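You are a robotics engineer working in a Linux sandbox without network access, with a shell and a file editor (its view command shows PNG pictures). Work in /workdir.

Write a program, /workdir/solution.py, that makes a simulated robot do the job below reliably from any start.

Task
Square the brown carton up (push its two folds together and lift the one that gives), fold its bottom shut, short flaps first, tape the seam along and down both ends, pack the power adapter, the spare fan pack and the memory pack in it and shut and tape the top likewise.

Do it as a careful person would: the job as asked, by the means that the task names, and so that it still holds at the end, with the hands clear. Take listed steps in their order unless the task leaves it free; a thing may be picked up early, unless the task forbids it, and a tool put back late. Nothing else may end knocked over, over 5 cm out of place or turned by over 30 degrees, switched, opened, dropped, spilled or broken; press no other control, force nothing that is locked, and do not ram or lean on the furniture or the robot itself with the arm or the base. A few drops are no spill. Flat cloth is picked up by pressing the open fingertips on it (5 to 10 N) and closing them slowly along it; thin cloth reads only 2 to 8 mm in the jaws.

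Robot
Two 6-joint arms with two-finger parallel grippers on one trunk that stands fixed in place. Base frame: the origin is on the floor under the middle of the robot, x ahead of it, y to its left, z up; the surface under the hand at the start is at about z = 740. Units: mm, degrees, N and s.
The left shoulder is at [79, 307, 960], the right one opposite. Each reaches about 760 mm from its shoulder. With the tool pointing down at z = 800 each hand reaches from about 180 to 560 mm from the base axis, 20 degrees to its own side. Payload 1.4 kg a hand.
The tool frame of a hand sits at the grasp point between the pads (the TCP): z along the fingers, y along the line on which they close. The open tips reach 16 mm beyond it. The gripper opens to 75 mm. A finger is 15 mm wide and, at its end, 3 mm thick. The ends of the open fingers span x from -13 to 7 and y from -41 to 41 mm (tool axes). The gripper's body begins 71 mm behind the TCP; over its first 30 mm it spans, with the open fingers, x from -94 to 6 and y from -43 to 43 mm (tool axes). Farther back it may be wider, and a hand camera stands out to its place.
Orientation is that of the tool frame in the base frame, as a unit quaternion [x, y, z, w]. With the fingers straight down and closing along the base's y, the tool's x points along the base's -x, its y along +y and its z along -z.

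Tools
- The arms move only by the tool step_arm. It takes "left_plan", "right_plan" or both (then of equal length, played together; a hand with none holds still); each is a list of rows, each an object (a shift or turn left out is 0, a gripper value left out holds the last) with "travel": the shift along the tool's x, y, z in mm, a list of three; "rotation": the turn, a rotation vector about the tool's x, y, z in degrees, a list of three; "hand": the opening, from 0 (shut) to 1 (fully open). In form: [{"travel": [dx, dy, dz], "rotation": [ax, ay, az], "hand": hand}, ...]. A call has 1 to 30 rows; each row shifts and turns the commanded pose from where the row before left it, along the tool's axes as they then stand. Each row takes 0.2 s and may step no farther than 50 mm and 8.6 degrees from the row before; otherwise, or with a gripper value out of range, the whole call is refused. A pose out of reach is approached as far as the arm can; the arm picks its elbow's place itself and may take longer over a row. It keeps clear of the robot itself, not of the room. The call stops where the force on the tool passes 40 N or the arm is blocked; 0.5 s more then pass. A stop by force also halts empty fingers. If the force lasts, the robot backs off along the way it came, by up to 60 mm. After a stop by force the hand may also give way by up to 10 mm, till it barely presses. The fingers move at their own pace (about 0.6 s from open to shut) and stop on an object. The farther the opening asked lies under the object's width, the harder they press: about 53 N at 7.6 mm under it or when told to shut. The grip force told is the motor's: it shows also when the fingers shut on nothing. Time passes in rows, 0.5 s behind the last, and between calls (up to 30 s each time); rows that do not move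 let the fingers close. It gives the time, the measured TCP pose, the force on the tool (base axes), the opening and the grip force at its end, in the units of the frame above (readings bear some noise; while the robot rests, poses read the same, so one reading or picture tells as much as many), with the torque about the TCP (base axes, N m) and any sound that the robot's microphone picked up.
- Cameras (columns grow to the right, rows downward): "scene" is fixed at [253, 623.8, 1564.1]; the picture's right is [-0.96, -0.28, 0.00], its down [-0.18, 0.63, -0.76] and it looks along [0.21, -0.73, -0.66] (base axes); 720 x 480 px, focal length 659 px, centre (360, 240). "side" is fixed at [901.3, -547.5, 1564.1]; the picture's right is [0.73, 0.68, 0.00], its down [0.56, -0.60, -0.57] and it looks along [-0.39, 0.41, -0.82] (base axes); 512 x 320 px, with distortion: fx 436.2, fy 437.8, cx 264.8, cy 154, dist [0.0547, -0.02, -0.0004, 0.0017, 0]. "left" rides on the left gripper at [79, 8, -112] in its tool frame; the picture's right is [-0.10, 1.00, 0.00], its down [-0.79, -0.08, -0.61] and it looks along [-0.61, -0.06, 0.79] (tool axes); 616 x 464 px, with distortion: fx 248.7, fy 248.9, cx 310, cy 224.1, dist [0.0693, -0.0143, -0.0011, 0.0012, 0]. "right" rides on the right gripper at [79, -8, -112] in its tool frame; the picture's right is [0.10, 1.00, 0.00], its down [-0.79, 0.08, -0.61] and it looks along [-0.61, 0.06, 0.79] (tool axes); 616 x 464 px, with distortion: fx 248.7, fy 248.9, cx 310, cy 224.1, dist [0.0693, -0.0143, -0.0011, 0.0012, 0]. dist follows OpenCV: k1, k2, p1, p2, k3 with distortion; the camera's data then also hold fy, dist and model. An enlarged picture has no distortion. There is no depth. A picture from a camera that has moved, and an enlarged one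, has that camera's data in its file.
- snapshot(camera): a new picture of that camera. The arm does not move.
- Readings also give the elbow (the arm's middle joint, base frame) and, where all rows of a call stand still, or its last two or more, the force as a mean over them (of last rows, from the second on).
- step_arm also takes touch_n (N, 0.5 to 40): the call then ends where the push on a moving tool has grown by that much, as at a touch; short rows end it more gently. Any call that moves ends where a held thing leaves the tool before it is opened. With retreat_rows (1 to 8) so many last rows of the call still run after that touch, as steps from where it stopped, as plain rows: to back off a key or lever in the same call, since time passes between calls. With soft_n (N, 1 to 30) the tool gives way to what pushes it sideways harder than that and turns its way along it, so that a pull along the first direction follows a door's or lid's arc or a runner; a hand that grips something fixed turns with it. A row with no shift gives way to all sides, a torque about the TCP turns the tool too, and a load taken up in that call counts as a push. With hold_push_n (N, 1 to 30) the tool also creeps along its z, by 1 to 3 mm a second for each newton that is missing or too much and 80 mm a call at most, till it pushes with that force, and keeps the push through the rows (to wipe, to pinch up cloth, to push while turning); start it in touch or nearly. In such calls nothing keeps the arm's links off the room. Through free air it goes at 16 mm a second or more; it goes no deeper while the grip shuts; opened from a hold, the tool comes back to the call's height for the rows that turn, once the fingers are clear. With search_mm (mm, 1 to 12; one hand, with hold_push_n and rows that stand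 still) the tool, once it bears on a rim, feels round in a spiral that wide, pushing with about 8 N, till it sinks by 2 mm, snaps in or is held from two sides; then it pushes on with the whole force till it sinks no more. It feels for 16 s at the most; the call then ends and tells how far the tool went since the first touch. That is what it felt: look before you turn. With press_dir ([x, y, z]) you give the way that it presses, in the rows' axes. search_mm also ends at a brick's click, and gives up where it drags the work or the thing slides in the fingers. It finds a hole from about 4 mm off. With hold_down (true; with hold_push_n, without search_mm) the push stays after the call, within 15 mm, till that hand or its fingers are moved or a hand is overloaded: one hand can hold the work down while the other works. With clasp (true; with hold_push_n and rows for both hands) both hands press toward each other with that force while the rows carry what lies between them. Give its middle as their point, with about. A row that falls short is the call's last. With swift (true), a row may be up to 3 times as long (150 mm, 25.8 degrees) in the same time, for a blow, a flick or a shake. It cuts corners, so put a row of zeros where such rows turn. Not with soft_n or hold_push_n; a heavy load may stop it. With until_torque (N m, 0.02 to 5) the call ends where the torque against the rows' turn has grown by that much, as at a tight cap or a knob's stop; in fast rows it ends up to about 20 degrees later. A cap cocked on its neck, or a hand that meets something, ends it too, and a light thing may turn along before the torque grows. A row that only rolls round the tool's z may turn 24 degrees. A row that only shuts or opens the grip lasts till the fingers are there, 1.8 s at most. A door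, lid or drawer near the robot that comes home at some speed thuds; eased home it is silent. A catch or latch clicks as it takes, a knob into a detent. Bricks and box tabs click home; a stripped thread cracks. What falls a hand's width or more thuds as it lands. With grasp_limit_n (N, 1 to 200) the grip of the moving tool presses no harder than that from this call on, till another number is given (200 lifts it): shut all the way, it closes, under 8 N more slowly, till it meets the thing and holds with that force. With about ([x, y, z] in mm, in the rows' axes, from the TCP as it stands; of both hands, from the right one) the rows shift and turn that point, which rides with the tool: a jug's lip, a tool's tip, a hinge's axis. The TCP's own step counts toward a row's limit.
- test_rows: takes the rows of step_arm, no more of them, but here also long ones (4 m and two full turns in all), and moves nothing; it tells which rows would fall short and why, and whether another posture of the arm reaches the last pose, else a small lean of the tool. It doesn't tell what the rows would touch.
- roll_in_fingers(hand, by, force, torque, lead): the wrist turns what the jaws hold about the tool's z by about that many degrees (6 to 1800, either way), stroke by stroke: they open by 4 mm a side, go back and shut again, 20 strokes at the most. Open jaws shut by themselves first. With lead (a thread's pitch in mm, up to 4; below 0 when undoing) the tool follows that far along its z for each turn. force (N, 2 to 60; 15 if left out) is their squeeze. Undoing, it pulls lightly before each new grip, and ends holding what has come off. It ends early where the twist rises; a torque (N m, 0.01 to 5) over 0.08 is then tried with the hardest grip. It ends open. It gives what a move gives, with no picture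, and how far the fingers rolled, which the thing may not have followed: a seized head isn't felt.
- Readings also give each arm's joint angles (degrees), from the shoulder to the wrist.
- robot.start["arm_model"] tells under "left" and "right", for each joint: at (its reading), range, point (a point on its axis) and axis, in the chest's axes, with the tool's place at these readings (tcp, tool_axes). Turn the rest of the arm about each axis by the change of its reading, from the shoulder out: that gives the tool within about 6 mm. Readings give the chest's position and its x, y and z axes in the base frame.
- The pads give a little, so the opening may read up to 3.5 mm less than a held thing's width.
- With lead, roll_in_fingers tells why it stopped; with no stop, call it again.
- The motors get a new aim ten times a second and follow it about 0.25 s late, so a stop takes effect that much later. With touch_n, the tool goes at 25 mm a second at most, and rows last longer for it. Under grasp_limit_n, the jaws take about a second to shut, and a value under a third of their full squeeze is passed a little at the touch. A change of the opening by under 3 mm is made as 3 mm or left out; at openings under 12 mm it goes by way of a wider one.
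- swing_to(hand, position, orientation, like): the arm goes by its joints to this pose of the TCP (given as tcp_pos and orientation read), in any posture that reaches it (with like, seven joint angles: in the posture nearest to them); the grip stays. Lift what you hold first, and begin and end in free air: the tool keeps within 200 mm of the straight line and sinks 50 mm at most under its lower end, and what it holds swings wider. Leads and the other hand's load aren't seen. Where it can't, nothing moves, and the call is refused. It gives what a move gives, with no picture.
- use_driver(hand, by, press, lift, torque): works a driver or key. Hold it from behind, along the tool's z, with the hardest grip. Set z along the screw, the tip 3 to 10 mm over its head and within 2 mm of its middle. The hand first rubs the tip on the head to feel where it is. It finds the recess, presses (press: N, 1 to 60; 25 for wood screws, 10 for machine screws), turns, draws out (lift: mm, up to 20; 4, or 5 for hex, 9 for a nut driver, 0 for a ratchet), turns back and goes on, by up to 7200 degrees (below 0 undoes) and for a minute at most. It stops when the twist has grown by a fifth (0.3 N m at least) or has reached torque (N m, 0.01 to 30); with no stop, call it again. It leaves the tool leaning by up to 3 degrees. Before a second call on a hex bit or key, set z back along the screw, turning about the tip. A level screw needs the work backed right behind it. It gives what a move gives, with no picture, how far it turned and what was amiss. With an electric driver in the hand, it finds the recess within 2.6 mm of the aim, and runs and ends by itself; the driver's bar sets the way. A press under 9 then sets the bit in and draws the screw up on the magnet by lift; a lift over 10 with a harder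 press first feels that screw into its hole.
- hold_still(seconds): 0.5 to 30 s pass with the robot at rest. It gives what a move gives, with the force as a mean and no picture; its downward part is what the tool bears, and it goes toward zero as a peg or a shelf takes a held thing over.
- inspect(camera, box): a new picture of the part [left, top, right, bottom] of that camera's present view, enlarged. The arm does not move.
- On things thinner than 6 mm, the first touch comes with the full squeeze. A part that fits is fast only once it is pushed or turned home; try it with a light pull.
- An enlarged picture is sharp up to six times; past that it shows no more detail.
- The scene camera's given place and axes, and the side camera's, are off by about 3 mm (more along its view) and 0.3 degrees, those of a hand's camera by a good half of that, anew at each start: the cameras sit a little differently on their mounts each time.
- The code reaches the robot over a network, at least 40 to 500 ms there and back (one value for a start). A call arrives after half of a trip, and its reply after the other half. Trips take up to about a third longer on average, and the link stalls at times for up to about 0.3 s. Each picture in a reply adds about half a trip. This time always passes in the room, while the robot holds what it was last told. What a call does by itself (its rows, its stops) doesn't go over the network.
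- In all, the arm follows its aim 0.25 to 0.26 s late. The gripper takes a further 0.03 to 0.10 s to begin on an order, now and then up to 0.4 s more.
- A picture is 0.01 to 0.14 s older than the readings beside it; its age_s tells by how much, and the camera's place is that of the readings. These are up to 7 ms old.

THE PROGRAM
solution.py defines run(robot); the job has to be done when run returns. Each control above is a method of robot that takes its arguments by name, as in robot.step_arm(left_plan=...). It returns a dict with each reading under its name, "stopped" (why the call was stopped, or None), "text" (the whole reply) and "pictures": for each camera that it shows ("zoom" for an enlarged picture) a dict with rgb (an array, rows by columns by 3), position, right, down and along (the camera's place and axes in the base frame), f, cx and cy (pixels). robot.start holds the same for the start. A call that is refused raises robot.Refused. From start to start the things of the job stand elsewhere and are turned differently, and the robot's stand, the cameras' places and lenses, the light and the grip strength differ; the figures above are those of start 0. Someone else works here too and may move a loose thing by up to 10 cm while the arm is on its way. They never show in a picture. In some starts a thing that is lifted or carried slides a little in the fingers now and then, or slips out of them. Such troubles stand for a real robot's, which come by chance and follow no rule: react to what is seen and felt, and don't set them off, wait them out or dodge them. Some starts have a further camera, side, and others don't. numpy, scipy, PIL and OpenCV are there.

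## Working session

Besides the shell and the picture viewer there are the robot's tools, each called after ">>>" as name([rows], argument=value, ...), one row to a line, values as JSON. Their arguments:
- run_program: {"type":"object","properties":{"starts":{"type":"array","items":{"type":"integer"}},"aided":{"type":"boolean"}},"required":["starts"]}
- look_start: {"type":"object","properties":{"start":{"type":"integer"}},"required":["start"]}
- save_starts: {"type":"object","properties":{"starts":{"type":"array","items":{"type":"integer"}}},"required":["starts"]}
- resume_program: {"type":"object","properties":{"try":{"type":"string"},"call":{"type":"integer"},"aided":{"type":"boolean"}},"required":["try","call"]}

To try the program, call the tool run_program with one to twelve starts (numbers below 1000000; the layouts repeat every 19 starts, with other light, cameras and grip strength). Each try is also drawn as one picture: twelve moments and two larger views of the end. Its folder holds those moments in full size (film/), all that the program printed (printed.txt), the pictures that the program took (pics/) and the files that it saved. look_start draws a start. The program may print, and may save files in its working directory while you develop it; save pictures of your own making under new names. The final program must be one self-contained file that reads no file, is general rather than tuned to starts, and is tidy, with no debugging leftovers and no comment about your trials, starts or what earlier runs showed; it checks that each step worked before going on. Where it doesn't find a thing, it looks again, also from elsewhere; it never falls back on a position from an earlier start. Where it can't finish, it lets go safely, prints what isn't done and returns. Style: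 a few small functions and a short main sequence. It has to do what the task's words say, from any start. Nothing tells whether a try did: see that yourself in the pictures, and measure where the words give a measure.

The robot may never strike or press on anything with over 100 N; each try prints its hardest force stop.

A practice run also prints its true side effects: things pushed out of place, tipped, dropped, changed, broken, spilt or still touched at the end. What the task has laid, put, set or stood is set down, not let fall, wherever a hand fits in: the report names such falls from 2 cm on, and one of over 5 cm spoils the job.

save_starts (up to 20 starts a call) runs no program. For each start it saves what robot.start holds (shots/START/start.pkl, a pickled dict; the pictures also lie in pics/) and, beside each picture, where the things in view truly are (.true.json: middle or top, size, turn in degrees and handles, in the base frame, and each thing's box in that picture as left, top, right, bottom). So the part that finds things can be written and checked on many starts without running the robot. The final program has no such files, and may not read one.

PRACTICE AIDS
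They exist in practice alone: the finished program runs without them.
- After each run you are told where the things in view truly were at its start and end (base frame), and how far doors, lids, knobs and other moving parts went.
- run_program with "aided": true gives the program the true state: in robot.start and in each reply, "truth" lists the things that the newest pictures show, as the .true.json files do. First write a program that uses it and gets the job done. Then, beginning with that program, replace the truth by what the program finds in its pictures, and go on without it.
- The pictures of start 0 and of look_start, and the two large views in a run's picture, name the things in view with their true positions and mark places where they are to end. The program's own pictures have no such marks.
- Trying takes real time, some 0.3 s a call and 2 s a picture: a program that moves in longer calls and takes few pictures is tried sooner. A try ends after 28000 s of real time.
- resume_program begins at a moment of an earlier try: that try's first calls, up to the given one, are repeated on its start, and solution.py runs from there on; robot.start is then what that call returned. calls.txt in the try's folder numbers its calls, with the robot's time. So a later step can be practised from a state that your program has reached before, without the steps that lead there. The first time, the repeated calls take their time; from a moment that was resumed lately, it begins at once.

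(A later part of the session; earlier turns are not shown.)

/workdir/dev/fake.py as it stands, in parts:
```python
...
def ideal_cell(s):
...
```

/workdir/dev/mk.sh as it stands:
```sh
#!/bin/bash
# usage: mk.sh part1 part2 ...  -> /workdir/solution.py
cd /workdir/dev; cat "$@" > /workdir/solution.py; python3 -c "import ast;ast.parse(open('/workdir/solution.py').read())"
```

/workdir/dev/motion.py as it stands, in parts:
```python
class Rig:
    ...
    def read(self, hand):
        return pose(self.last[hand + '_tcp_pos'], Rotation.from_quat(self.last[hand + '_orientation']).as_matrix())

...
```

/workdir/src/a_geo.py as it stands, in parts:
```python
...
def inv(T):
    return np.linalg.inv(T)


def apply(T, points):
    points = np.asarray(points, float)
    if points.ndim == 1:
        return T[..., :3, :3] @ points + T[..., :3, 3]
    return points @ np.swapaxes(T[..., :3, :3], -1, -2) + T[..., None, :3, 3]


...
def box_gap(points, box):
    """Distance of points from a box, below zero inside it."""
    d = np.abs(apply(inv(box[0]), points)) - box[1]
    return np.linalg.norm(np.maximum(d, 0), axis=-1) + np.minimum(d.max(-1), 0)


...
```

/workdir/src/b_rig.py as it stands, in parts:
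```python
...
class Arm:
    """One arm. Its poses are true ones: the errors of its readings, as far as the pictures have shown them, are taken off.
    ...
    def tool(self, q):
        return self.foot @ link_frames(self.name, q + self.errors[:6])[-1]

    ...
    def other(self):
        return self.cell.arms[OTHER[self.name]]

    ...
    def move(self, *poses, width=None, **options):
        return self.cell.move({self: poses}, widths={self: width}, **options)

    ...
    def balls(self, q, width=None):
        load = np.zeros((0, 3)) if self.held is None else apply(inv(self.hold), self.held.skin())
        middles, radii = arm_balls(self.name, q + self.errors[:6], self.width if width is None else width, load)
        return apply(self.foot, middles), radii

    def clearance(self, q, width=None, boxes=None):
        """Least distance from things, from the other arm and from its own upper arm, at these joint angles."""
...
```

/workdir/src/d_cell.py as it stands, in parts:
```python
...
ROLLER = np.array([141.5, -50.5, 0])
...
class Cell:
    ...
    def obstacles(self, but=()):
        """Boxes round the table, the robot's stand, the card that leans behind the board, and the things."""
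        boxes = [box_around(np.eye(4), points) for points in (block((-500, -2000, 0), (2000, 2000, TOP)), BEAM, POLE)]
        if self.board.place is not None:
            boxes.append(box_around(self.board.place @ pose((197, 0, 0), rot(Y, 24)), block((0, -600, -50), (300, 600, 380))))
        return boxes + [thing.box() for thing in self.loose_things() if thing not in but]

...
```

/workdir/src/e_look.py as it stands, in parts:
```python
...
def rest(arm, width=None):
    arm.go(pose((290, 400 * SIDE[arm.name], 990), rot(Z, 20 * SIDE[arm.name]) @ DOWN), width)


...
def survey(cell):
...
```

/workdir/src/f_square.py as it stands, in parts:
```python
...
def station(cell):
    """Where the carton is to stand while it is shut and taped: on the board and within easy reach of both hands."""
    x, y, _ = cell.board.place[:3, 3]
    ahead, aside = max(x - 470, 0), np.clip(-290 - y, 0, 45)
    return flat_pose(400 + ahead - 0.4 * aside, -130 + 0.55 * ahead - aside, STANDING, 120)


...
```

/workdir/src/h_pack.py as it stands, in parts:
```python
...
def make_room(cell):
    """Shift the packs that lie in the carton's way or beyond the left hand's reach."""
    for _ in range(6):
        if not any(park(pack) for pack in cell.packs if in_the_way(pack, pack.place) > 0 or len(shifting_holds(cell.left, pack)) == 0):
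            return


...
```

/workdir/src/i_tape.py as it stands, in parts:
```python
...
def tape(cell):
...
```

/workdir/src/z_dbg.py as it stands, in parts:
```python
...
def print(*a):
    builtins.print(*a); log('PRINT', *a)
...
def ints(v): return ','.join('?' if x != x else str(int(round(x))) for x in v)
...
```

```bash
cd /workdir && cat src/h_pack.py src/i_tape.py
```

```text
# ---------------------------------------------------------------- carrying things, and packing

SLANTS = ((0, 0), (0, 10), (0, -10), (0.5, -16), (-0.5, 16), (0.6, -24), (-0.6, 24))
BERTHS = {'fan pack': (-29, 0, -20), 'power adapter': (37, 0, 20), 'memory pack': (-22, 26, -12)}


def room_at(arm, thing, T, more=()):
    """What the joints and the open hand have to spare at these poses by a thing, and above them. Below 0 it won't do."""
    q, above = arm.joints(T), arm.joints(raised(T, 60))
    gap = arm.clearance(q, 75, [*arm.cell.obstacles(but=[thing])[1:], *more])
    return np.minimum(np.minimum(joint_margin(q), joint_margin(above)) - 4, gap - 2)


def take(arm, thing, choose_hold, width, thickness, force):
    """Grip a thing that lies on the board, by the hold that choose_hold() gives, and lift it a little."""
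    approach(thing, width, lambda: {arm: raised(thing.place @ choose_hold(), 60)})
    hold = choose_hold()
    T = thing.place @ hold
    arm.move(raised(T, 38), step=15)
    arm.move(T, step=8)
    arm.stay(8, 0, grasp_limit_n=force)
    if not -5 < arm.width - thickness < 4:
        arm.stay(4, width)
        arm.move(raised(T, 60), step=12)
        raise Trouble(f'the {thing.name} is not gripped')
    arm.held, arm.hold = thing, hold
    arm.move(raised(T, 15), step=6, turn=4)


def let_go(arm, width):
    thing, arm.held = arm.held, None
    thing.expect(np.r_[4, 4, 1, 0.4, 0.4, 3], (arm.place @ inv(arm.hold), thing.values))
    arm.stay(5, width)


def put(arm, place, width):
    """Lay what a hand holds on the board."""
    thing, T = arm.held, place @ arm.hold
    arm.move(raised(T, 15), step=15, turn=4)
    arm.move(raised(T, -1), step=5)
    let_go(arm, width)
    thing.place = lying_at(thing, *thing.place[:2, 3], heading(thing.place))
    arm.move(raised(T, 60), step=15)


def size_of(pack):
    return 2 * pack.skin().max(0)


def pack_holds(pack, leans=(42, 45), slants=((0, 0),)):
    """Holds across a pack, with the fingers leaning along it. For more reach they may be tilted across it and swung aside."""
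    length, width, height = size_of(pack)
    return np.array([pose((0, 0, max((width / 2 + 14) * abs(sin(tilt * height)) - 3, 0)), rot(Z, end + swing) @ rot(X, tilt * height))
                     @ pose((12 if swing else 40 - length / 2, 0, 5 - height / 2 + 16 * cos(a)), aim((-sin(a), 0, -cos(a)), X))
                     for tilt, swing in slants for a in leans for end in (0, 180)])


def shifting_holds(arm, pack):
    """The plainest holds by which a hand can take a pack where it lies."""
    holds = pack_holds(pack, (8, 16, 0, 24, -8, 32, -16, 40, -24, 46), SLANTS)
    return holds[room_at(arm, pack, pack.place @ holds) > 0][:16]


def best_hold(arm, pack, holds, *places):
    """The first of the holds that leaves most to spare at all these places."""
    room = np.min([room_at(arm, pack, place @ holds) for place in places], 0) if len(holds) else [-1]
    if max(room) < 0:
        raise Trouble(f'the {pack.name} lies where it cannot be gripped')
    return holds[np.argmax(np.minimum(room, 6))]


def packable(pack, place):
    """Whether the left hand can take a pack from there as it must go into the carton."""
    carton = box_around(station(pack.cell), CORNERS * (120, 90, 121))
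    return room_at(pack.cell.left, pack, place @ pack_holds(pack), [carton]).max() > 3


def in_the_way(pack, places):
    """How far a pack at these places would reach in where the carton is to be opened, or to be stood and turned over."""
    cell, carton = pack.cell, pack.cell.carton
    zones = [box_around(station(cell), block((-135, -115, -400), (135, 150, 0)))]
    if abs(carton.place[2, 2]) < 0.5:
        zones.append(box_around(under(carton), block((-125, -330, -200), (125, 165, 200))))
    rim = np.vstack([pack.skin(), pack.skin() * (0, 1, 1)])
    return -np.min([box_gap(apply(places, rim), zone).min(-1) for zone in zones], 0)


def parking(arm, pack):
    """The best free place to which a hand can shift a pack, to be packed from there; or None."""
    cell, here, holds = pack.cell, pack.place, shifting_holds(arm, pack)
    x, y, turn = (a.ravel() for a in np.meshgrid(np.arange(-150, 151, 25), np.arange(60, 411, 25), np.arange(-90, 91, 15)))
    places = flat_pose(x + cell.board.place[0, 3], y + cell.board.place[1, 3], here[2, 3], heading(here) + turn)
    corners = apply(places, np.vstack([pack.skin() * (a, 1, 1) for a in (1, 0.4, 0)]))
    gaps = np.min([box_gap(corners, box).min(-1) for box in cell.obstacles(but=[pack])[1:]], 0)
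    spare = joint_margin(cell.left.joints(places[:, None] @ pack_holds(pack))).max(1)
    cost = np.linalg.norm(places[:, :2, 3] - here[:2, 3], axis=1) + np.abs(turn) + 6 * np.maximum(45 - gaps, 0)
    cost += 6 * np.maximum(45 - spare, 0) + 30 * np.maximum(in_the_way(pack, places) + 12, 0) * (arm is cell.left)
    allowed = (gaps > 15) & cell.on_board(corners, -12).all(-1) & (joint_margin(arm.joints(places[:, None] @ holds)) > 8).any(1)
    best = [k for k in sorted(np.flatnonzero(allowed), key=cost.__getitem__)[:150] if room_at(arm, pack, places[k] @ holds).max() > 3]
    return places[min(best, key=lambda k: cost[k] + 250 * (not packable(pack, places[k])))] if best else None


def park(pack):
    """Shift a pack to a better place, if a hand can. Tells whether one could."""
    cell, width = pack.cell, size_of(pack)[1]
    for arm in (cell.left, cell.right):
        place = parking(arm, pack)
        if place is not None:
            take(arm, pack, lambda: best_hold(arm, pack, shifting_holds(arm, pack), pack.place, place), width + 25, width, 18)
            arm.move(raised(pack.place @ arm.hold, 48), raised(place @ arm.hold, 48), step=20, turn=5)
            put(arm, place, width + 25)
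            rest(cell.right)
            find(cell.left, pack, 280)
            return True
    return False


def make_room(cell):
    """Shift the packs that lie in the carton's way or beyond the left hand's reach."""
    for _ in range(6):
        if not any(park(pack) for pack in cell.packs if in_the_way(pack, pack.place) > 0 or len(shifting_holds(cell.left, pack)) == 0):
            return


def stow(cell, pack):
    """Lay a pack in the open carton, well away from the left flap. The hand goes in aslant, with its camera."""
    arm, carton = cell.left, cell.carton
    (length, width, height), (side, floor, tilt) = size_of(pack), BERTHS[pack.name]
    take(arm, pack, lambda: best_hold(arm, pack, pack_holds(pack), pack.place), width + 25, width, 18)
    berth = pose((length / 2 - 101, side, floor - 41 + (height * cos(tilt) + width * abs(sin(tilt))) / 2), rot(X, tilt))
    inside = berth @ pose(R=rot(Z, 180 * (arm.hold[0, 0] < 0))) @ arm.hold
    way = [pose((x, y, z), inside[:3, :3]) for x, y, z in ((40, side / 2, 160), (-10, side / 2, 130), (-52, side / 2, 98), (-58, side, floor + 15))]
    arm.move(raised(arm.aim, 40), step=15)
    approach(carton, None, lambda: {arm: carton.place @ way[0]})
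    arm.move(*[carton.place @ T for T in way[1:]], step=12)
    arm.move(carton.place @ inside, step=6)
    let_go(arm, width + 12)
    pack.place = None
    cell.packs.remove(pack)
    arm.move(*[carton.place @ T for T in way[::-1]], step=12)


def pack_all(cell):
    for pack in list(cell.packs):
        find(cell.left, cell.carton, 400, (0.5, -0.5, -1))
        find(cell.left, pack, 280)
        for _ in range(3):
            if not packable(pack, pack.place):
                park(pack)
        stow(cell, pack)


# ---------------------------------------------------------------- taping

def gun_holds(leans, side):
    return np.array([tip_at((-50, -17.5, -14), aim((sin(a), 0, -cos(a)), side * X)) for a in leans])


TURNING_HOLDS, WORKING_HOLD = gun_holds((25, 15, 33, 40), -1), gun_holds([18], 1)


def shift_gun(cell, place):
    """Lay the gun in another place, by a hold that the wrist can reach however it lies."""
    arm, gun = cell.right, cell.gun
    take(arm, gun, lambda: best_hold(arm, gun, TURNING_HOLDS, gun.place, place), 55, 23, 200)
    put(arm, place, 55)
    find(arm, gun, 300)


def handy_place(cell):
    """The nearest place for the gun from which the right hand can take it in the hold for taping."""
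    arm, gun, here = cell.right, cell.gun, cell.gun.place
    x, y, turn = (a.ravel() for a in np.meshgrid(np.arange(-120, 31, 15), np.arange(-40, 61, 20), np.arange(0, 91, 6)))
    places = flat_pose(here[0, 3] + x, here[1, 3] + y, here[2, 3], heading(here) + turn)
    skin = apply(places, gun.skin())
    gaps = np.min([box_gap(skin, box).min(-1) for box in cell.obstacles(but=[gun])[1:]], 0)
    room = np.minimum(room_at(arm, gun, places @ WORKING_HOLD[0]), np.max([room_at(arm, gun, places @ hold) for hold in TURNING_HOLDS], 0))
    cost = np.hypot(x, y) + turn + 15 * np.maximum(10 - room, 0) + 5 * np.maximum(60 - gaps, 0) + 500 * ~cell.on_board(places[:, :3, 3], 70)
    return places[cost.argmin()]


def take_gun(cell):
    arm, gun = cell.right, cell.gun
    find(arm, gun, 300)
    if cell.gun_home is None:
        cell.gun_home = gun.place
    if room_at(arm, gun, gun.place @ WORKING_HOLD).max() < 2:
        shift_gun(cell, handy_place(cell))
    take(arm, gun, lambda: best_hold(arm, gun, WORKING_HOLD, gun.place), 55, 23, 200)
    arm.move(raised(arm.aim, 45), step=12)


def roller_at(arm, point, nose, force=(0, 0, 0)):
    """The aim with which the gun's roller pushes at a point of the carton's frame, with the gun's nose down by an angle."""
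    C, R = arm.cell.carton.place, rot(Z, 180) @ rot(Y, nose) @ rot(X, 90)
    return arm.pushing(C @ pose(point - R @ ROLLER, R) @ arm.hold, C[:3, :3] @ force, apply(inv(arm.hold), ROLLER))


def hold_long_flaps(cell):
    """The left fingers straddle the seam near its end and press both long flaps shut."""
    arm, R = cell.left, aim((-1, 0, -1.2), -Z)
    approach(cell.carton, 72, lambda: {arm: at(arm, R, (70, 0, 145))})
    arm.move(at(arm, R, (68, 0, 95)), at(arm, R, (68, 0, 70), (0, 0, -4)), step=10)
    arm.move(*[at(arm, R, (68, 0, 52), (0, 0, -5))] * 3, step=6, width=42)
    arm.hold_down(16)


def lay_tape(cell):
    """Roll the tape up the right end, along the seam and down the left end, and cut it there."""
    left, right, aside = cell.left, cell.right, 0.0

    def roll(*legs):
        nonlocal aside
        for x, z, nose, push, press in legs:
            right.move(roller_at(right, (x, aside, z), nose, (push, 0, -press)), step=5, turn=3)
            off = apply(inv(cell.carton.place) @ right.place @ inv(right.hold), ROLLER)[1]
            aside = np.clip(aside - 0.6 * off, -12, 12)
    roll((-150, -20, 96, 0, 0), (-136, -20, 96, 0, 0), (-123, -20, 96, 4, 0), (-123, 10, 96, 5, 0), (-123, 40, 96, 5, 0), (-125, 50, 96, 0, 0),
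         (-122, 66, 88, 0, 0), (-104, 66, 80, 0, 0), (-102, 58, 76, 0, 5), (-80, 58, 71, 1, 8), (-55, 58, 66, 1, 8))
    R = aim((-0.5, 0.7, -0.5), -Z)
    left.lift_off(at(left, aim((-1, 0, -1.2), -Z), (100, -20, 90)))
    left.move(at(left, R, (50, -130, 100)), width=0)
    roll(*[(x, 58, 60 - x / 10, 1.5, 8) for x in (-25, 5, 35, 65, 100)])
    left.move(at(left, R, (10, -58, 70)), at(left, R, (10, -56, 47), (0, 0, -4)), step=10)
    left.hold_down(12)
    roll((115, 58, 46, 1, 4), (136, 44, 40, 0, 0), (133, 28, 24, 0, 0), (122, 28, 24, -4, 0), (122, 3, 24, -4, 0), (122, -22, 24, -4, 0),
         (123, -22, 42, -3, 0), (123, -22, 60, -3, 0), (160, -20, 58, 0, 0))
    left.lift_off(at(left, R, (30, -110, 110)))


def tape(cell):
    left, right, carton, gun = cell.left, cell.right, cell.carton, cell.gun
    rest(left)
    take_gun(cell)
    lay_at = lying_at(gun, *gun.place[:2, 3], heading(gun.place))
    right.go(roller_at(right, (-175, 0, 40), 96))
    hold_long_flaps(cell)
    cell.heard = ''
    lay_tape(cell)
    expect_flaps(carton, (90, 90, 90, 90))
    rest(left)
    right.move(roller_at(right, (170, 0, 110), 60), step=15, turn=4)
    right.go(raised(lay_at @ right.hold, 60))
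    put(right, lay_at, 55)
    rest(right)
    find(left, carton, 380, (0.5, -0.5, -1))


# ---------------------------------------------------------------- turning the carton over

def turn_over(cell):
    """Clasp the carton between two finger tips near its front wall, lift it so that it swings round, and lay it on its taped end."""
    left, right, carton = cell.left, cell.right, cell.carton
    axes = {left: aim((-1, 0, -1), Y), right: rot(X, -58) @ aim((sin(38), 0, -cos(38)), -Y)}

    def tips(frame, gap, y, height, force=0):
        return {arm: touch(arm, frame, R, (SIDE[arm.name] * gap, y, height - 121), (-SIDE[arm.name] * force, 0, force / 16)) for arm, R in axes.items()}

    def both(*stages, step=6):
        poses = [tips(frame, *stage) for stage in stages]
        cell.move({arm: [stage[arm] for stage in poses] for arm in axes}, step=step)
    approach(carton, 0, lambda: tips(carton.place, 160, 55, 105))
    frame = carton.place
    edge = 70 + np.clip((inv(frame) @ station(cell))[1, 3] - 10, -60, 30)
    both((114, 55, 95), (114, 55, 95, 8))
    both(*[(114, y, height, 8) for y, height in ((55, 110), (50, 125), (40, 140), (30, 155), (20, 170), (20, 185), (edge + 25, 172))])
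    down = [((0, edge, -4) - rot(X, a) @ (0, -136.5, 71.5))[1:] for a in (108, 118, 130, 142, 155, 168, 180)]
    both(*[(114, y, height, 8) for y, height in down])
    y, height = down[-1]
    both((114, y, height + 4), (150, y, height + 12), (165, y, height + 60), step=8)
    values = np.r_[-carton.values[0], carton.values[[5, 6, 8, 7, 1, 2, 4, 3]]]
    carton.expect(np.r_[10, 12, 0.7, 0.6, 0.6, 5, 2, np.full(4, 6.0), np.full(4, 0.5)], (frame @ pose((0, edge - 84, UPRIGHT - STANDING)), values))
    rest(right)
    find(left, carton, 380, (0.5, -0.5, -1))
```

```bash
cd /workdir && cat src/c_vision.py
```

```text
# ---------------------------------------------------------------- pictures

class SceneCamera:
    name, SPREAD, PLAY = 'scene', (3, 3, 4, 0.3, 0.3, 0.3), np.full(6, 0.03)

    def __init__(self):
        self.errors = np.zeros(6)

    def correct(self, change):
        self.errors = self.errors + change

    @staticmethod
    def camera(given, errors):
        return nudged(given, errors)


class View:
    """A picture without lens distortion, and which of its pixels are free of the robot and of other things."""

    def __init__(self, eye, picture):
        axes = np.column_stack([picture['right'], picture['down'], picture['along']])
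        self.eye, self.given = eye, pose(picture['position'], Rotation.from_matrix(axes).as_matrix())
        self.place = eye.camera(self.given, eye.errors)
        self.f = np.array([picture['f'], picture.get('fy', picture['f'])], float)
        self.centre = np.array([picture['cx'], picture['cy']]) - 0.5
        height, width = picture['rgb'].shape[:2]
        K = np.array([[self.f[0], 0, self.centre[0]], [0, self.f[1], self.centre[1]], [0, 0, 1]])
        u, v = cv2.initUndistortRectifyMap(K, np.array(picture.get('dist', np.zeros(5))), None, K, (width, height), cv2.CV_32FC1)
        self.rgb = cv2.GaussianBlur(cv2.remap(picture['rgb'].astype(np.float32), u, v, cv2.INTER_LINEAR), (0, 0), 0.7)
        self.inside = ((u > 1) & (v > 1) & (u < width - 2) & (v < height - 2)).astype(np.float32)
        self.free, self.ground = self.inside.copy(), np.median(self.rgb, (0, 1))

    def pixels(self, local):
        return local[..., :2] / np.maximum(local[..., 2:], 5.0) * self.f + self.centre

    def project(self, points):
        return self.pixels(apply(inv(self.place), points))

    def hide(self, corners, spread):
        """Mark what a convex thing covers as not seen."""
        local = apply(inv(self.place), corners)
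        if local[:, 2].max() > 20:
            hull = cv2.convexHull(np.clip(self.pixels(local), -5000, 5000).astype(np.int32))
            cv2.fillConvexPoly(self.free, hull, 0)
            cv2.polylines(self.free, [hull], True, 0, 2 * spread + 1)

    def hide_arm(self, arm):
        for part in hand_parts(arm.name, arm.width)[:3 if arm is self.eye else 4]:
            self.hide(apply(arm.place, part), 5)
        frames = link_frames(arm.name, arm.q)
        spine = [mount(arm.name), *(apply(frames[k], p) for k, p in ((0, (0, 0, 0)), (1, (0, 0, 0)), (1, (-60, 0, 0)), (2, (0, 0, 0)),
                                                                     (3, (0, 0, 0)), (5, (-44, 0, -135))))]
        for a, b in zip(spine, spine[1:]):
            for middle in apply(inv(self.place), np.linspace(a, b, 8)):
                if middle[2] > 40 and arm is not self.eye:
                    cv2.circle(self.free, np.int32(self.pixels(middle)).tolist(), int(58 * self.f[0] / middle[2]), 0, -1)
        if arm is self.eye:
            self.free[int(self.centre[1] + 0.3 * self.f[1]):] = 0

    def tint(self):
        """Logarithms of red, green and blue against the board's."""
        return np.moveaxis(np.log((self.rgb + 8) / (self.ground + 8)).astype(np.float32), -1, 0)


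def sample(image, pixels):
    flat = np.asarray(pixels, np.float32).reshape(-1, pixels.shape[-2], 2)
    return cv2.remap(image, flat[..., 0], flat[..., 1], cv2.INTER_LINEAR).reshape(pixels.shape[:-1] + image.shape[2:])


def commonest(colours):
    logs = np.log(colours + 8)
    logs -= 0.8 * logs.mean(1, keepdims=True)
    alike = cdist(logs, logs) < 0.06
    return np.median(colours[alike[alike.sum(1).argmax()]], 0)


def ramp(value, low, high):
    return np.clip((value - low) / (high - low), 0, 1).astype(np.float32)


# Each of these gives how much each pixel looks like a part of the thing, and how much like that thing alone.

def carton_colours(view):
    r, _, b = np.moveaxis(view.rgb, -1, 0)
    brown = ramp((r - b) / (r + b + 12), -0.04, 0.3)
    return brown, brown


def gun_colours(view):
    r, g, _ = np.moveaxis(view.rgb, -1, 0)
    return carton_colours(view)[0], ramp((r - g) / (r + g + 12), 0.17, 0.3)


def board_colours(view):
    _, g, b = view.tint()
    grey = ramp(b + 3 * (b - g), -0.8, 0.25)
    return grey, 0.25 * grey


def black_colours(view):
    r, g, b = view.tint()
    dark = ramp(-np.maximum(np.maximum(r, g), b), 0.15, 1.0)
    return dark, dark


def printed_colours(view, ink):
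    r, g, b = view.tint()
    return np.maximum(ink, np.maximum(ramp(r + g + b, 0.2, 1.4), ramp(r - b, 0.04, 0.25))), ink


def blue_colours(view):
    r, g, b = view.tint()
    return printed_colours(view, ramp(np.minimum(b - r, 2.5 * (b - g)), 0.1, 0.6))


def green_colours(view):
    r, g, b = view.tint()
    return printed_colours(view, ramp(np.minimum(g - r, g - b), 0.05, 0.3))


def outline(view, parts, spacing=3.5):
    """Points on the outline of convex parts (corners in the camera's frame), as shares between two corners, with outward normals."""
    hulls, ends, shares, normals, first = [], [np.zeros((0, 2), int)], [np.zeros(0)], [np.zeros((0, 2))], 0
    for corners in parts:
        if corners[:, 2].min() > 15:
            pixels = view.pixels(corners)
            order = cv2.convexHull(pixels.astype(np.float32), returnPoints=False)[:, 0]
            sides = np.roll(pixels[order], -1, 0) - pixels[order]
            lengths = np.linalg.norm(sides, axis=1) + 1e-9
            outward = sides[:, ::-1] * (1, -1) / lengths[:, None]
            run = np.r_[0, np.cumsum(np.minimum(lengths, 600))]
            at = np.arange(spacing / 2, run[-1], spacing)
            k = np.searchsorted(run, at) - 1
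            hulls.append((outward, (pixels[order] * outward).sum(1)))
            ends.append(first + np.c_[order[k], np.roll(order, -1)[k]])
            shares.append((at - run[k]) / np.diff(run)[k])
            normals.append(outward[k])
        first += len(corners)
    ends, shares, normals = np.vstack(ends), np.concatenate(shares)[:, None], np.vstack(normals)
    pixels = outline_pixels(view, parts, ends, shares)
    keep = (pixels > 2).all(1) & (pixels < np.array(view.free.shape[::-1]) - 3).all(1)
    for (outward, limits), out in itertools.product(hulls, (0.3, 2.0, 5.0)):
        keep &= ((pixels + out * normals) @ outward.T - limits).max(1) > 0
    return ends[keep], shares[keep], normals[keep]


def outline_pixels(view, parts, ends, shares):
    corners = np.vstack(parts)
    return view.pixels(corners[ends[:, 0]] * (1 - shares) + corners[ends[:, 1]] * shares)


def edges_near(view, likeness, pixels, normals, reach):
    """Along each normal: how far off the thing's edge is, and how clear it is (below 0 where it is hidden)."""
    steps = np.arange(-reach - 4, reach + 4.1, 0.5)
    lines = pixels[:, None] + steps[:, None] * normals[:, None]
    kernel = np.r_[np.linspace(0.5, 1, 8), 0, -np.linspace(1, 0.5, 8)][None] / 6
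    drop = cv2.filter2D(sample(likeness, lines), -1, kernel)[:, 8:-8]
    clear = cv2.erode(sample(view.free, lines), np.ones((1, 13)))[:, 8:-8] > 0.99
    steps = steps[8:-8]
    peaks = clear & (drop >= np.roll(drop, 1, 1)) & (drop >= np.roll(drop, -1, 1))
    peaks[:, [0, -1]] = False
    score = np.where(peaks, drop * (1 - 0.5 * (steps / reach) ** 2), 0)
    best = np.clip(score.argmax(1), 1, len(steps) - 2)
    a, b, c = (drop[np.arange(len(best)), best + k] for k in (-1, 0, 1))
    offset = steps[best] + np.clip(0.25 * (a - c) / np.minimum(a - 2 * b + c, -1e-6), -0.25, 0.25)
    return offset, np.where(clear[:, len(steps) // 2], np.where(score.max(1) > 0, b, 0), -1)


Fit = collections.namedtuple('Fit', 'change covariance share count')


def fit_outline(view, likeness, shape, expected):
    """Find the change x, of expected covariance, at which the parts shape(x) match the picture."""
    prior, x = inv(expected), np.zeros(len(expected))
    for reach in (28, 22, 16, 12, 9, 6, 4, 4):
        parts = shape(x)
        ends, shares, normals = outline(view, parts)
        if len(ends) < 8:
            return Fit(x, expected, 0.0, 0)
        pixels = outline_pixels(view, parts, ends, shares)
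        J = np.column_stack([((outline_pixels(view, shape(x + 0.05 * e), ends, shares) - pixels) * normals).sum(1) / 0.05
                             for e in np.eye(len(x))])
        offset, clearness = edges_near(view, likeness, pixels, normals, reach)
        trust, step = ramp(clearness, 0.1, 0.4), np.zeros(len(x))
        for scale in reach * np.array([0.6, 0.4, 0.3, 0.2, 0.2]):
            miss = offset - J @ step
            weight = trust / (1 + (miss / scale) ** 2) ** 2 / (1.3 + 0.35 * reach) ** 2
            information = J.T @ (J * weight[:, None]) + prior
            step = np.linalg.solve(information, J.T @ (weight * offset) - prior @ x)
        x = x + step
    count = int(((np.abs(miss) < 2.0) & (trust > 0.3)).sum())
    return Fit(x, inv(information), count / max((clearness >= 0).sum(), 1), count)


def likely_places(view, thing, middle, values, reach, cell_size=4):
    """The best few places for a thing: its outline is slid over the picture as that falls on the level of its middle."""
    likeness, mark = thing.colours(view)
    steps = np.arange(-reach - thing.radius - 30, reach + thing.radius + 30, cell_size)
    grid = middle[:3, 3] + np.stack(np.broadcast_arrays(steps[None], steps[:, None], 0), -1)
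    pixels = view.project(grid)
    free = sample(view.free, pixels) * (apply(inv(view.place), grid)[..., 2] > 30)
    evidence, marked = ((sample(image, pixels) * free).astype(np.float32) for image in (likeness - 0.5, mark))
    distance = np.linalg.norm(grid - middle[:3, 3], axis=-1)
    allowed = thing.cell.on_board(grid, -30) & (distance < reach)
    turns, scores = [nudged(middle, np.r_[np.zeros(5), yaw]) for yaw in thing.yaws], []
    for T in turns:
        stamp = np.zeros((int(2 * thing.radius + 120) // cell_size | 1,) * 2, np.float32)
        for part in thing.parts(values):
            rays = apply(T, part) - view.place[:3, 3]
            shadow = view.place[:3, 3] + rays * (middle[2, 3] - view.place[2, 3]) / np.minimum(rays[:, 2:], -20) - middle[:3, 3]
            cv2.fillConvexPoly(stamp, cv2.convexHull(np.int32(np.round(shadow[:, :2] / cell_size + len(stamp) // 2))), 1)
        inner, outer = stamp - cv2.erode(stamp, np.ones((7, 7))), cv2.dilate(stamp, np.ones((7, 7))) - stamp
        edged = cv2.filter2D(evidence, -1, inner / inner.sum() - outer / outer.sum(), borderType=0)
        filled = cv2.filter2D(marked, -1, stamp / stamp.sum(), borderType=0)
        scores.append(np.where(allowed & (filled > 0.08), edged + filled - 0.03 * distance / reach, -1))
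    scores, places = np.array(scores), []
    while len(places) < 4 and scores.max() > 0.15:
        k, row, column = np.unravel_index(scores.argmax(), scores.shape)
        places.append(pose(grid[row, column], turns[k][:3, :3]))
        scores[max(k - 1, 0):k + 2, max(row - 6, 0):row + 7, max(column - 6, 0):column + 7] = -1
    return places


# ---------------------------------------------------------------- the things

class Thing:
    """A thing with the corners of its convex parts in its own frame. Its place is None while it is not known.

    Its guesses are other pairs of place and values that it may have, till it is seen again."""

    def __init__(self, cell, name, colours, shape, yaws, weight=0.0, middle=(0, 0, 0)):
        self.cell, self.name, self.colours, self.shape, self.yaws = cell, name, colours, shape, yaws
        self.weight, self.middle = weight, middle
        self.place, self.values, self.guesses = None, np.zeros(0), []

    def parts(self, values=None):
        return self.shape

    def skin(self):
        return np.vstack([part[::len(part) // 16 + 1] for part in self.parts()])

    @property
    def radius(self):
        return np.linalg.norm(self.skin(), axis=1).max()

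    def box(self):
        return box_around(self.place, self.skin())

    def matches(self, fit):
        return fit.share > (0.55 if self is self.cell.board else 0.7) and fit.count > 22

    def expect(self, spread, *guesses):
        (self.place, self.values), *self.guesses = guesses
        self.cell.belief.reset(self, spread)

    def correct(self, change):
        if self.place is not None:
            self.place, self.values = nudged(self.place, change), self.values + change[6:]


class Carton(Thing):
    """Its values are the skew (0 when square) and the angles of the flaps: left, right, front, back at +Z, then at -Z."""

    def __init__(self, cell):
        super().__init__(cell, 'carton', carton_colours, None, range(-36, 37, 6))
        self.values = np.r_[88.0, np.zeros(8)]

    def parts(self, values=None):
        skew, *flaps = self.values if values is None else values
        across, parts = np.array([sin(skew), cos(skew), 0]), []
        for k, (middle, way, length, height) in enumerate(((110 * X, across, 75, 41.5), (-110 * X, -across, 75, 41.5),
                                                           (75 * across, -X, 110, 45.5), (-75 * across, X, 110, 45.5))):
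            out = np.array([way[1], -way[0], 0])
            middle = middle + 1.75 * out
            parts.append(middle + CORNERS @ np.array([length * way, 1.75 * out, height * Z]))
            for up, fold in ((Z, flaps[k]), (-Z, flaps[k + 4])):
                along, face = cos(fold) * up - sin(fold) * out, cos(fold) * out + sin(fold) * up
                parts.append(middle + height * up + 38 * along + CORNERS @ np.array([(length - 2) * way, 1.75 * face, 38 * along]))
        return parts


class Belief:
    """A Kalman filter over the errors of arms and cameras and the places of things."""

    def __init__(self):
        self.spans, self.covariance = {}, np.zeros((0, 0))

    def reset(self, item, spread):
        if item not in self.spans:
            self.spans[item] = len(self.covariance) + np.arange(len(spread))
            self.covariance = np.pad(self.covariance, (0, len(spread)))
        self.covariance[self.spans[item]] = self.covariance[:, self.spans[item]] = 0
        self.loosen(item, spread)

    def loosen(self, item, spread):
        span = self.spans[item][:len(spread)]
        self.covariance[span, span] += np.square(spread)

    def link(self, view, thing, place):
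        """How a thing's look in a picture hangs on all that is estimated, and the covariance to expect of that look."""
        eye = view.eye
        J = np.column_stack([nudge_between(place, view.place @ inv(eye.camera(view.given, eye.errors + 0.01 * e)) @ place) / 0.01
                             for e in np.eye(len(eye.errors))])
        A = np.zeros((len(self.spans[thing]), len(self.covariance)))
        A[:, self.spans[thing]], A[:6, self.spans[eye]] = np.eye(len(A)), J
        expected = A @ self.covariance @ A.T + 1e-4 * np.eye(len(A))
        expected[:6, :6] += J * eye.PLAY ** 2 @ J.T
        return A, expected

    def fit(self, view, thing, place, values):
        def shape(x):
            T = inv(view.place) @ nudged(place, x)
            return [apply(T, part) for part in thing.parts(values + x[6:])]
        return fit_outline(view, thing.colours(view)[0], shape, self.link(view, thing, place)[1])

    def best_fit(self, view, thing, guesses):
        """The fit, place and values of the guess that matches a view best, or None."""
        fits = [(self.fit(view, thing, *guess), *guess) for guess in guesses]
        return max((f for f in fits if thing.matches(f[0])), key=lambda f: f[0].share ** 3 * f[0].count, default=None)

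    def update(self, view, thing, fit):
        A, expected = self.link(view, thing, thing.place)
        gain = self.covariance @ A.T @ inv(expected)
        self.covariance -= gain @ (expected - fit.covariance) @ gain.T
        for item, span in self.spans.items():
            item.correct(gain[span] @ fit.change)
        view.place = view.eye.camera(view.given, view.eye.errors)
```

```bash
cd /workdir && cat src/z_dbg.py mk.sh log.sh pics.sh ed.py dev/x2.py dev/t10.py dev/fake.py; wc -l src/*.py
```

```text
# ================================================================ DEBUG (not in the final program)
import sys, builtins, glob, pickle, traceback, time
from PIL import Image
np.set_printoptions(precision=1, suppress=True, linewidth=220)
_log = open('log.txt', 'w')
def log(*a):
    builtins.print(*a, file=_log, flush=True)
def print(*a):
    builtins.print(*a); log('PRINT', *a)
NAMES = {'fan pack': 'spare fan pack', 'power adapter': 'power adapter', 'memory pack': 'memory pack', 'tape gun': 'red tape gun', 'board': 'grey work board'}
class Counted:
    def __init__(self, robot, n=0):
        self._r, self.n, self.start, self.Refused = robot, n, robot.start, robot.Refused
    def __getattr__(self, k):
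        f = getattr(self._r, k)
        def call(**a):
            self.n += 1
            r = f(**a)
            x = [l for l in r['text'].split('\n') if l and not l.startswith(('time', 'left_', 'right_', 'chest', 'left j', 'right j', 'taken', 'stops so', 'truth', 'picture', 'scene', 'left:', 'right:'))]
            if x and k == 'step_arm': log('      [%d]' % self.n, ' / '.join(x)[:200])
            return r
        return call
def ints(v): return ','.join('?' if x != x else str(int(round(x))) for x in v)
def truth(cell):
    return {t['name'].replace('brown carton ', ''): t for t in cell.last.get('truth') or []}
def carton_truth(cell):
    T = truth(cell)
    if 'brown carton' not in T: return None
    Zs = [unit(T[k]['axis']) for k in ('left wall', 'right wall', 'back wall') if k in T]
    Xs = [s * unit(T[k]['axis']) for k, s in (('back bottom flap', -1), ('front bottom flap', 1), ('back top flap', 1), ('front top flap', -1)) if k in T]
    ws = [T[k]['now'] for k in ('left wall', 'right wall') if k in T] + [180 - T[k]['now'] for k in ('back wall',) if k in T]
    if not Zs or not Xs: return None
    R = aim(Zs[0], Xs[0]); w = np.mean(ws)
    C = pose(np.array(T['brown carton']['centre']) - 76.7 * R[:, 1] * sin(w) - 75 * R[:, 0] * cos(w), R)
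    fl = [T.get(f'{a} {b} flap', {}).get('now', np.nan) for b in ('bottom', 'top') for a in ('left', 'right', 'front', 'back')]
    if R[2, 2] < -0.5:
        return C @ pose(R=rot(X, 180)), np.array([w - 90] + [fl[k] for k in (4, 5, 7, 6, 0, 1, 3, 2)])
    return C, np.array([90 - w] + fl)
def against_truth(thing):
    cell = thing.cell
    if thing.place is None: return 'unknown'
    if thing is cell.carton:
        t = carton_truth(cell)
        if t is None: return f'at {thing.place[:3, 3]} {thing.values.round()}'
        return f'err {ints(nudge_between(t[0], thing.place)[[0, 1, 2, 5]])} T {ints(t[1][:5])} E {ints(thing.values[:5])}'
    t = truth(cell).get(NAMES[thing.name])
    if t is None: return f'at {thing.place[:3, 3]} y{heading(thing.place):.0f}'
    return f"err {ints(thing.place[:3, 3] - t['centre'])} {(heading(thing.place) - t['yaw'] + 45) % 90 - 45:.1f}"
_pics = [0]
def overlay(v, things, text=''):
    im = (v.rgb * (0.6 + 0.4 * v.inside[..., None])).astype(np.uint8).copy()
    for t in things:
        if t.place is None: continue
        parts = [apply(inv(v.place) @ t.place, p) for p in t.parts()]
        e, s, n = outline(v, parts, 5)
        for p in outline_pixels(v, parts, e, s): cv2.circle(im, (int(round(p[0])), int(round(p[1]))), 1, (255, 0, 255), -1)
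    cv2.putText(im, text, (5, im.shape[0] - 8), 0, 0.7, (255, 255, 0), 2)
    return im
def state_of(cell):
    items = {i.name: i for i in [cell.left, cell.right, cell.scene, cell.board, cell.carton, cell.gun] + cell.packs}
    plain = lambda o: {k: v for k, v in o.__dict__.items() if k not in ('cell', 'colours', 'held', 'shape', 'yaws', 'robot', 'arms', 'left', 'right', 'scene', 'board', 'carton', 'gun', 'packs', 'belief')}
    d = dict(items={k: plain(v) for k, v in items.items()}, cell=plain(cell), cov=cell.belief.covariance, spans={k.name: v for k, v in cell.belief.spans.items()},
             held={a.name: a.held and a.held.name for a in cell.arms.values()}, n=cell.robot.n)
    d['cell']['last'] = {k: v for k, v in cell.last.items() if k != 'pictures'}
    return d
def restore(cell, d):
    items = {i.name: i for i in [cell.left, cell.right, cell.scene, cell.board, cell.carton, cell.gun] + cell.packs}
    for k, v in d['items'].items(): items[k].__dict__.update(v)
    cell.__dict__.update(d['cell']); cell.belief.covariance = d['cov']; cell.belief.spans = {items[k]: v for k, v in d['spans'].items()}
    for k, v in d['held'].items(): cell.arms[k].held = v and items[v]
    cell.robot.n = d['n']
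def checkpoint(cell, name):
    pickle.dump(state_of(cell), open(f'cp_{name}.pkl', 'wb')); log('CHECKPOINT', name, cell.robot.n, 't', cell.last['time'])
def begin(robot, cp=None):
    cell = Cell(Counted(robot))
    if cp: restore(cell, pickle.load(open(glob.glob(f'/workdir/runs/{cp[0]}*/cp_{cp[1]}.pkl')[0], 'rb')))
    return cell
_see, _update, _prepared = Cell.see, Belief.update, Cell.prepared
def prepared(self, eye, picture):
    v = _prepared(self, eye, picture); v.picture = picture
    return v
def update(self, view, thing, fit):
    view.fit = fit; _update(self, view, thing, fit)
def see(self, view, thing, *a, **k):
    view.fit = None; before = pickle.dumps(dict(state=state_of(self), picture=view.picture, thing=thing.name, eye=view.eye.name, args=a, options=k))
    ok = _see(self, view, thing, *a, **k); _pics[0] += 1
    log(f'see{_pics[0]} {view.eye.name} {thing.name}', f'{view.fit.share:.2f}/{view.fit.count} d{ok:.1f} {against_truth(thing)}' if ok < 1e9 else 'NO')
    Image.fromarray(overlay(view, [thing], f'{_pics[0]} {thing.name} {ok:.1f}')).save(f's{_pics[0]:03d}.jpg', quality=88)
    if ok > 1e9 or KEEP: open(f's{_pics[0]:03d}.pkl', 'wb').write(before)
    return ok
KEEP = True
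Cell.see, Belief.update, Cell.prepared = see, update, prepared
def shot(cell, camera='scene', point=None, half=250):
    r = cell.robot.snapshot(camera=camera); p = r['pictures'][camera]
    if point is not None:
        v = View(cell.scene, p); u, w = v.project(np.array(point, float)); H, W = p['rgb'].shape[:2]
        a = min(half * p['f'] / np.linalg.norm(np.array(point) - p['position']), W / 2); b = a * H / W
        u, w = np.clip(u, a, W - a), np.clip(w, b, H - b)
        p = cell.robot.inspect(camera=camera, box=[int(u - a), int(w - b), int(u + a), int(w + b)])['pictures']['zoom']
    _pics[0] += 1; Image.fromarray(p['rgb']).save(f's{_pics[0]:03d}.jpg', quality=88); log(f'   shot{_pics[0]}')
VERBOSE = [False]
_play = Cell.play
def play(self, paths, widths, **options):
    try:
        return _play(self, paths, widths, **options)
    finally:
        if VERBOSE[0] and sys._getframe(1).f_code.co_name != 'go':
            t = carton_truth(self); C = t[0] if t else self.carton.place
            o = ''
            for a in paths:
                p = apply(inv(C) @ a.place @ inv(a.hold), ROLLER) if a.held is self.gun else apply(inv(C), a.tip)
                o += f' {a.name[0]} {ints(p)} F{ints(C[:3, :3].T @ a.force)}' + (f' w{a.width:.0f}' if a.width > 1 else '')
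            log(f'[{self.robot.n}]' + o, '|', '' if t is None else f'{ints(C[:3, 3])} y{heading(C):.0f} t{np.degrees(np.arccos(min(1, np.abs(C[2, :3]).max()))):.0f} ' + ints(t[1][:5]))
Cell.play = play
#!/bin/bash
# mk.sh [extra.py]: final program, or with the debug part and an extra file
cd /workdir/src; cat [a-x]_*.py > /workdir/solution.py
if [ -n "$1" ]; then cat z_dbg.py /workdir/dev/$1 >> /workdir/solution.py; fi
python3 -c "import ast;ast.parse(open('/workdir/solution.py').read())"
#!/bin/bash
# log.sh [start]: log of the newest try (of that start)
cd /workdir; cat $(ls -d runs/*start${1:-*} | tail -1)/log.txt
#!/bin/bash
# pics.sh start cols scale n1 n2 ...: montage of pictures of the newest try of that start
cd /workdir; d=$(ls -d runs/*start$1 | tail -1); c=$2; s=$3; shift 3; f=""
for n in "$@"; do f="$f $d/s$(printf %03d $n).jpg"; done
python3 tools_view.py v/a.png $c $s $f
def sub(f, a, b):
    f = '/workdir/src/' + f if '/' not in f else f
    s = open(f).read(); assert s.count(a) == 1, (f, a[:60], s.count(a)); open(f, 'w').write(s.replace(a, b))
def func(f, name, text, indent=''):
    """Replace a whole def."""
    import re
    f = '/workdir/src/' + f
    L = open(f).read().split('\n')
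    i = [k for k, l in enumerate(L) if l.startswith(f'{indent}def {name}(')]; assert len(i) == 1, (name, i); i = i[0]
    j = i + 1
    while j < len(L) and (L[j] == '' or L[j].startswith(indent + ' ')): j += 1
    while L[j - 1] == '': j -= 1
    L[i:j] = text.strip('\n').split('\n') if text.strip() else []
    open(f, 'w').write(re.sub(r'\n{4,}', '\n\n\n', '\n'.join(L)))
def run(robot):
    cell = begin(robot)
    try:
        survey(cell); checkpoint(cell, 'surveyed'); VERBOSE[0] = True
        make_room(cell); checkpoint(cell, 'room')
        square(cell); checkpoint(cell, 'square')
        stand_up(cell); checkpoint(cell, 'standing')
        shut_flaps(cell); checkpoint(cell, 'shut')
    except Exception: log(traceback.format_exc())
import sys; args=sys.argv[1:]; sys.argv=['x']
exec(open('/workdir/dev/t9.py').read().split('for s in (map')[0])
park=_park
Arm.lift_off=lambda s,*p:s.move(*p)
_rows=Arm.rows; low={}
def rows(self,path,width):
    st=[f.name for f in traceback.extract_stack()]
    n=[x for x in st if x in ('lay_tape','hold_long_flaps','turn_over','take_gun','tape')]
    if n and 'go' not in st:
        k=n[-1][:6]+self.name[0]; g=self.clearance(path,boxes=self.cell.obstacles(but=[self.cell.carton,self.cell.gun])[(n[-1] in('take_gun','tape')):]).min()
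        a,b=low.get(k,(99,99)); low[k]=(min(a,int(joint_margin(path).min())),min(b,int(g)))
    return _rows(self,path,width)
Arm.rows=rows
for s in (map(int,args) if args else range(19)):
    c=ideal_cell(s); t0=time.time(); low.clear()
    try:
        survey(c); make_room(c); rest(c.left); g0=c.gun.place
        c.carton.place=station(c); c.carton.values=np.r_[0,90,90,50,50,np.zeros(4)]
        tape(c); print(s,nudge_between(g0,c.gun.place)[[0,1,5]].round(),end=' '); turn_over(c); print(*[f'{k}{v}' for k,v in low.items()]); low.clear(); c.packs=[]
        c.carton.values[1:5]=90,90,50,50; tape(c); shift_gun(c,c.gun_home); print('     ',*[f'{k}{v}' for k,v in low.items() if min(v)<15])
    except Trouble as e: print(s,e,[(f.name,f.lineno) for f in traceback.extract_tb(e.__traceback__)[1:5]])
"""Ideal robot and ideal looks for reach and clearance checks."""
exec(open('/workdir/dev/lib.py').read())
class Ideal:
    Refused=RuntimeError
    def __init__(s,start):
        s.start=start; s.T={h:pose(start[h+'_tcp_pos'],Rotation.from_quat(start[h+'_orientation']).as_matrix()) for h in SIDE}; s.w={h:75 for h in SIDE}; s.rows=s.calls=s.pics=0; s.cell=None
    def reply(s):
        r=dict(stopped=None,text='heard: rip, rip, rip, snap',pictures=s.start['pictures'],time=0)
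        for h in SIDE:
            T=s.T[h]
            if s.cell and s.cell.arms[h].held is not None:
                a=s.cell.arms[h]; q=joints_for(h,T); T=link_frames(h,q+a.sag(q))[-1]
            r.update({h+'_tcp_pos':T[:3,3].tolist(),h+'_orientation':Rotation.from_matrix(T[:3,:3]).as_quat(),h+'_gripper_width':s.w[h],h+'_wrist_force':[0,0,0],h+'_torque':[0,0,0]})
        return r
    def step_arm(s,left_plan=None,right_plan=None,**k):
        s.calls+=1; s.rows+=len(left_plan or right_plan)
        for h,p in (('left',left_plan),('right',right_plan)):
            for r in p or []:
                assert np.linalg.norm(r['travel'])<=50 and np.linalg.norm(r['rotation'])<=8.6,r
                s.T[h]=s.T[h]@pose(r['travel'],from_rotvec(r['rotation']))
                if 'hand' in r: s.w[h]=r['hand']*75
        return s.reply()
    def snapshot(s,camera): s.pics+=1; return s.reply()
    def hold_still(s,seconds): return s.reply()
def ideal_cell(s):
    st=load(f'/workdir/shots/{s}/start.pkl'); r=Ideal(st); c=Cell(r); r.cell=c; T=things(s)
    b=np.array(T['grey work board']['centre'],float); t=T.get('brown carton',{'centre':b+(-30,75,0),'yaw':-90})
    true={c.board:flat_pose(b[0],b[1],TOP,0),c.gun:flat_pose(b[0]-4,b[1]-308,777,6),
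          c.carton:flat_pose(*t['centre'][:2],TOP,t['yaw']+90)@pose((0,0,3.5),LYING)@pose((-75,-2.6,0))}
    for p in c.packs:
        t=T[{'fan pack':'spare fan pack'}.get(p.name,p.name)]; true[p]=lying_at(p,*t['centre'][:2],t['yaw']+90)
    def see(view,thing,near=None,reach=0):
        thing.guesses=[]
        if thing in true: thing.place=true.pop(thing)
        c.belief.reset(thing,np.full(6+len(thing.values),0.5)); return 1.0
    c.see=see; c.prepared=lambda e,p:None
    return c
  205 src/a_geo.py
  204 src/b_rig.py
  329 src/c_vision.py
  118 src/d_cell.py
  134 src/e_look.py
  141 src/f_square.py
   84 src/g_flaps.py
  152 src/h_pack.py
  124 src/i_tape.py
  116 src/z_dbg.py
 1607 total
```

```bash
cd /workdir && ./mk.sh x2.py && cat > dev/t11.py <<'EOF'
import sys; args=sys.argv[1:]; sys.argv=['x']
exec(open('/workdir/dev/t9.py').read().split('for s in (map')[0])
park=_park
Arm.lift_off=lambda s,*p:s.move(*p)
_rows=Arm.rows
def parts(self,q):
    middles,radii=self.balls(q); others,their=self.other.balls(self.other.q)
    bx=self.cell.obstacles(but=[self.cell.carton,self.cell.gun])
    g=[(box_gap(middles,b)-radii).min() for b in bx[:4]]
    d=cdist(middles.reshape(-1,3),others)-their-np.tile(radii,len(q))[:,None]
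    i,j=np.unravel_index(d.argmin(),d.shape)
    return ints(g)+f' other {d.min():.0f} (own ball {i%len(radii)}/{len(radii)}, their {j}/{len(their)})'
def rows(self,path,width):
    st=[f.name for f in traceback.extract_stack()]
    if 'lay_tape' in st:
        g=self.clearance(path,boxes=self.cell.obstacles(but=[self.cell.carton,self.cell.gun])).min()
        if g<5:
            T=inv(self.cell.carton.place)@self.tool(path[-1])
            print(self.name, ints(apply(T@inv(self.hold),ROLLER) if self.held else apply(T,(0,0,16))), int(g), parts(self,path))
    return _rows(self,path,width)
Arm.rows=rows
for s in (map(int,args) if args else range(19)):
    c=ideal_cell(s)
    survey(c); make_room(c); rest(c.left); g0=c.gun.place
    c.carton.place=station(c); c.carton.values=np.r_[0,90,90,50,50,np.zeros(4)]
    print(s); tape(c)
EOF
python3 dev/t11.py 15 0
```

```text
15Traceback (most recent call last):
  File "/workdir/dev/t11.py", line 26, in <module>
    print(s); tape(c)
              ~~~~^^^
  File "/workdir/src/i_tape.py", line 89, in tape
    lay_tape(cell)
    ~~~~~~~~^^^^^^
  File "/workdir/src/i_tape.py", line 74, in lay_tape
    left.move(at(left, R, (10, -58, 70)), at(left, R, (10, -56, 47), (0, 0, -4)), step=10)
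    ~~~~~~~~~^^^^^^^^^^^^^^^^^^^^^^^^^^^^^^^^^^^^^^^^^^^^^^^^^^^^^^^^^^^^^^^^^^^^^^^^^^^^^
  File "/workdir/src/b_rig.py", line 105, in move
    return self.cell.move({self: poses}, widths={self: width}, **options)
           ~~~~~~~~~~~~~~^^^^^^^^^^^^^^^^^^^^^^^^^^^^^^^^^^^^^^^^^^^^^^^^
  File "/workdir/src/d_cell.py", line 54, in move
    return self.play({arm: arm.joints(np.array(path[1:])) for arm, path in paths.items()}, widths or {}, **options)
           ~~~~~~~~~^^^^^^^^^^^^^^^^^^^^^^^^^^^^^^^^^^^^^^^^^^^^^^^^^^^^^^^^^^^^^^^^^^^^^^^^^^^^^^^^^^^^^^^^^^^^^^^
  File "/workdir/src/d_cell.py", line 34, in play
    plans = {arm.name + '_plan': arm.rows(path[first:first + 30], widths.get(arm)) for arm, path in paths.items()}
                                 ~~~~~~~~^^^^^^^^^^^^^^^^^^^^^^^^^^^^^^^^^^^^^^^^^
  File "/workdir/dev/t11.py", line 19, in rows
    print(self.name, ints(apply(T@inv(self.hold),ROLLER) if self.held else apply(T,(0,0,16))), int(g), parts(self,path))
                     ^^^^
NameError: name 'ints' is not defined. Did you mean: 'int'?
```

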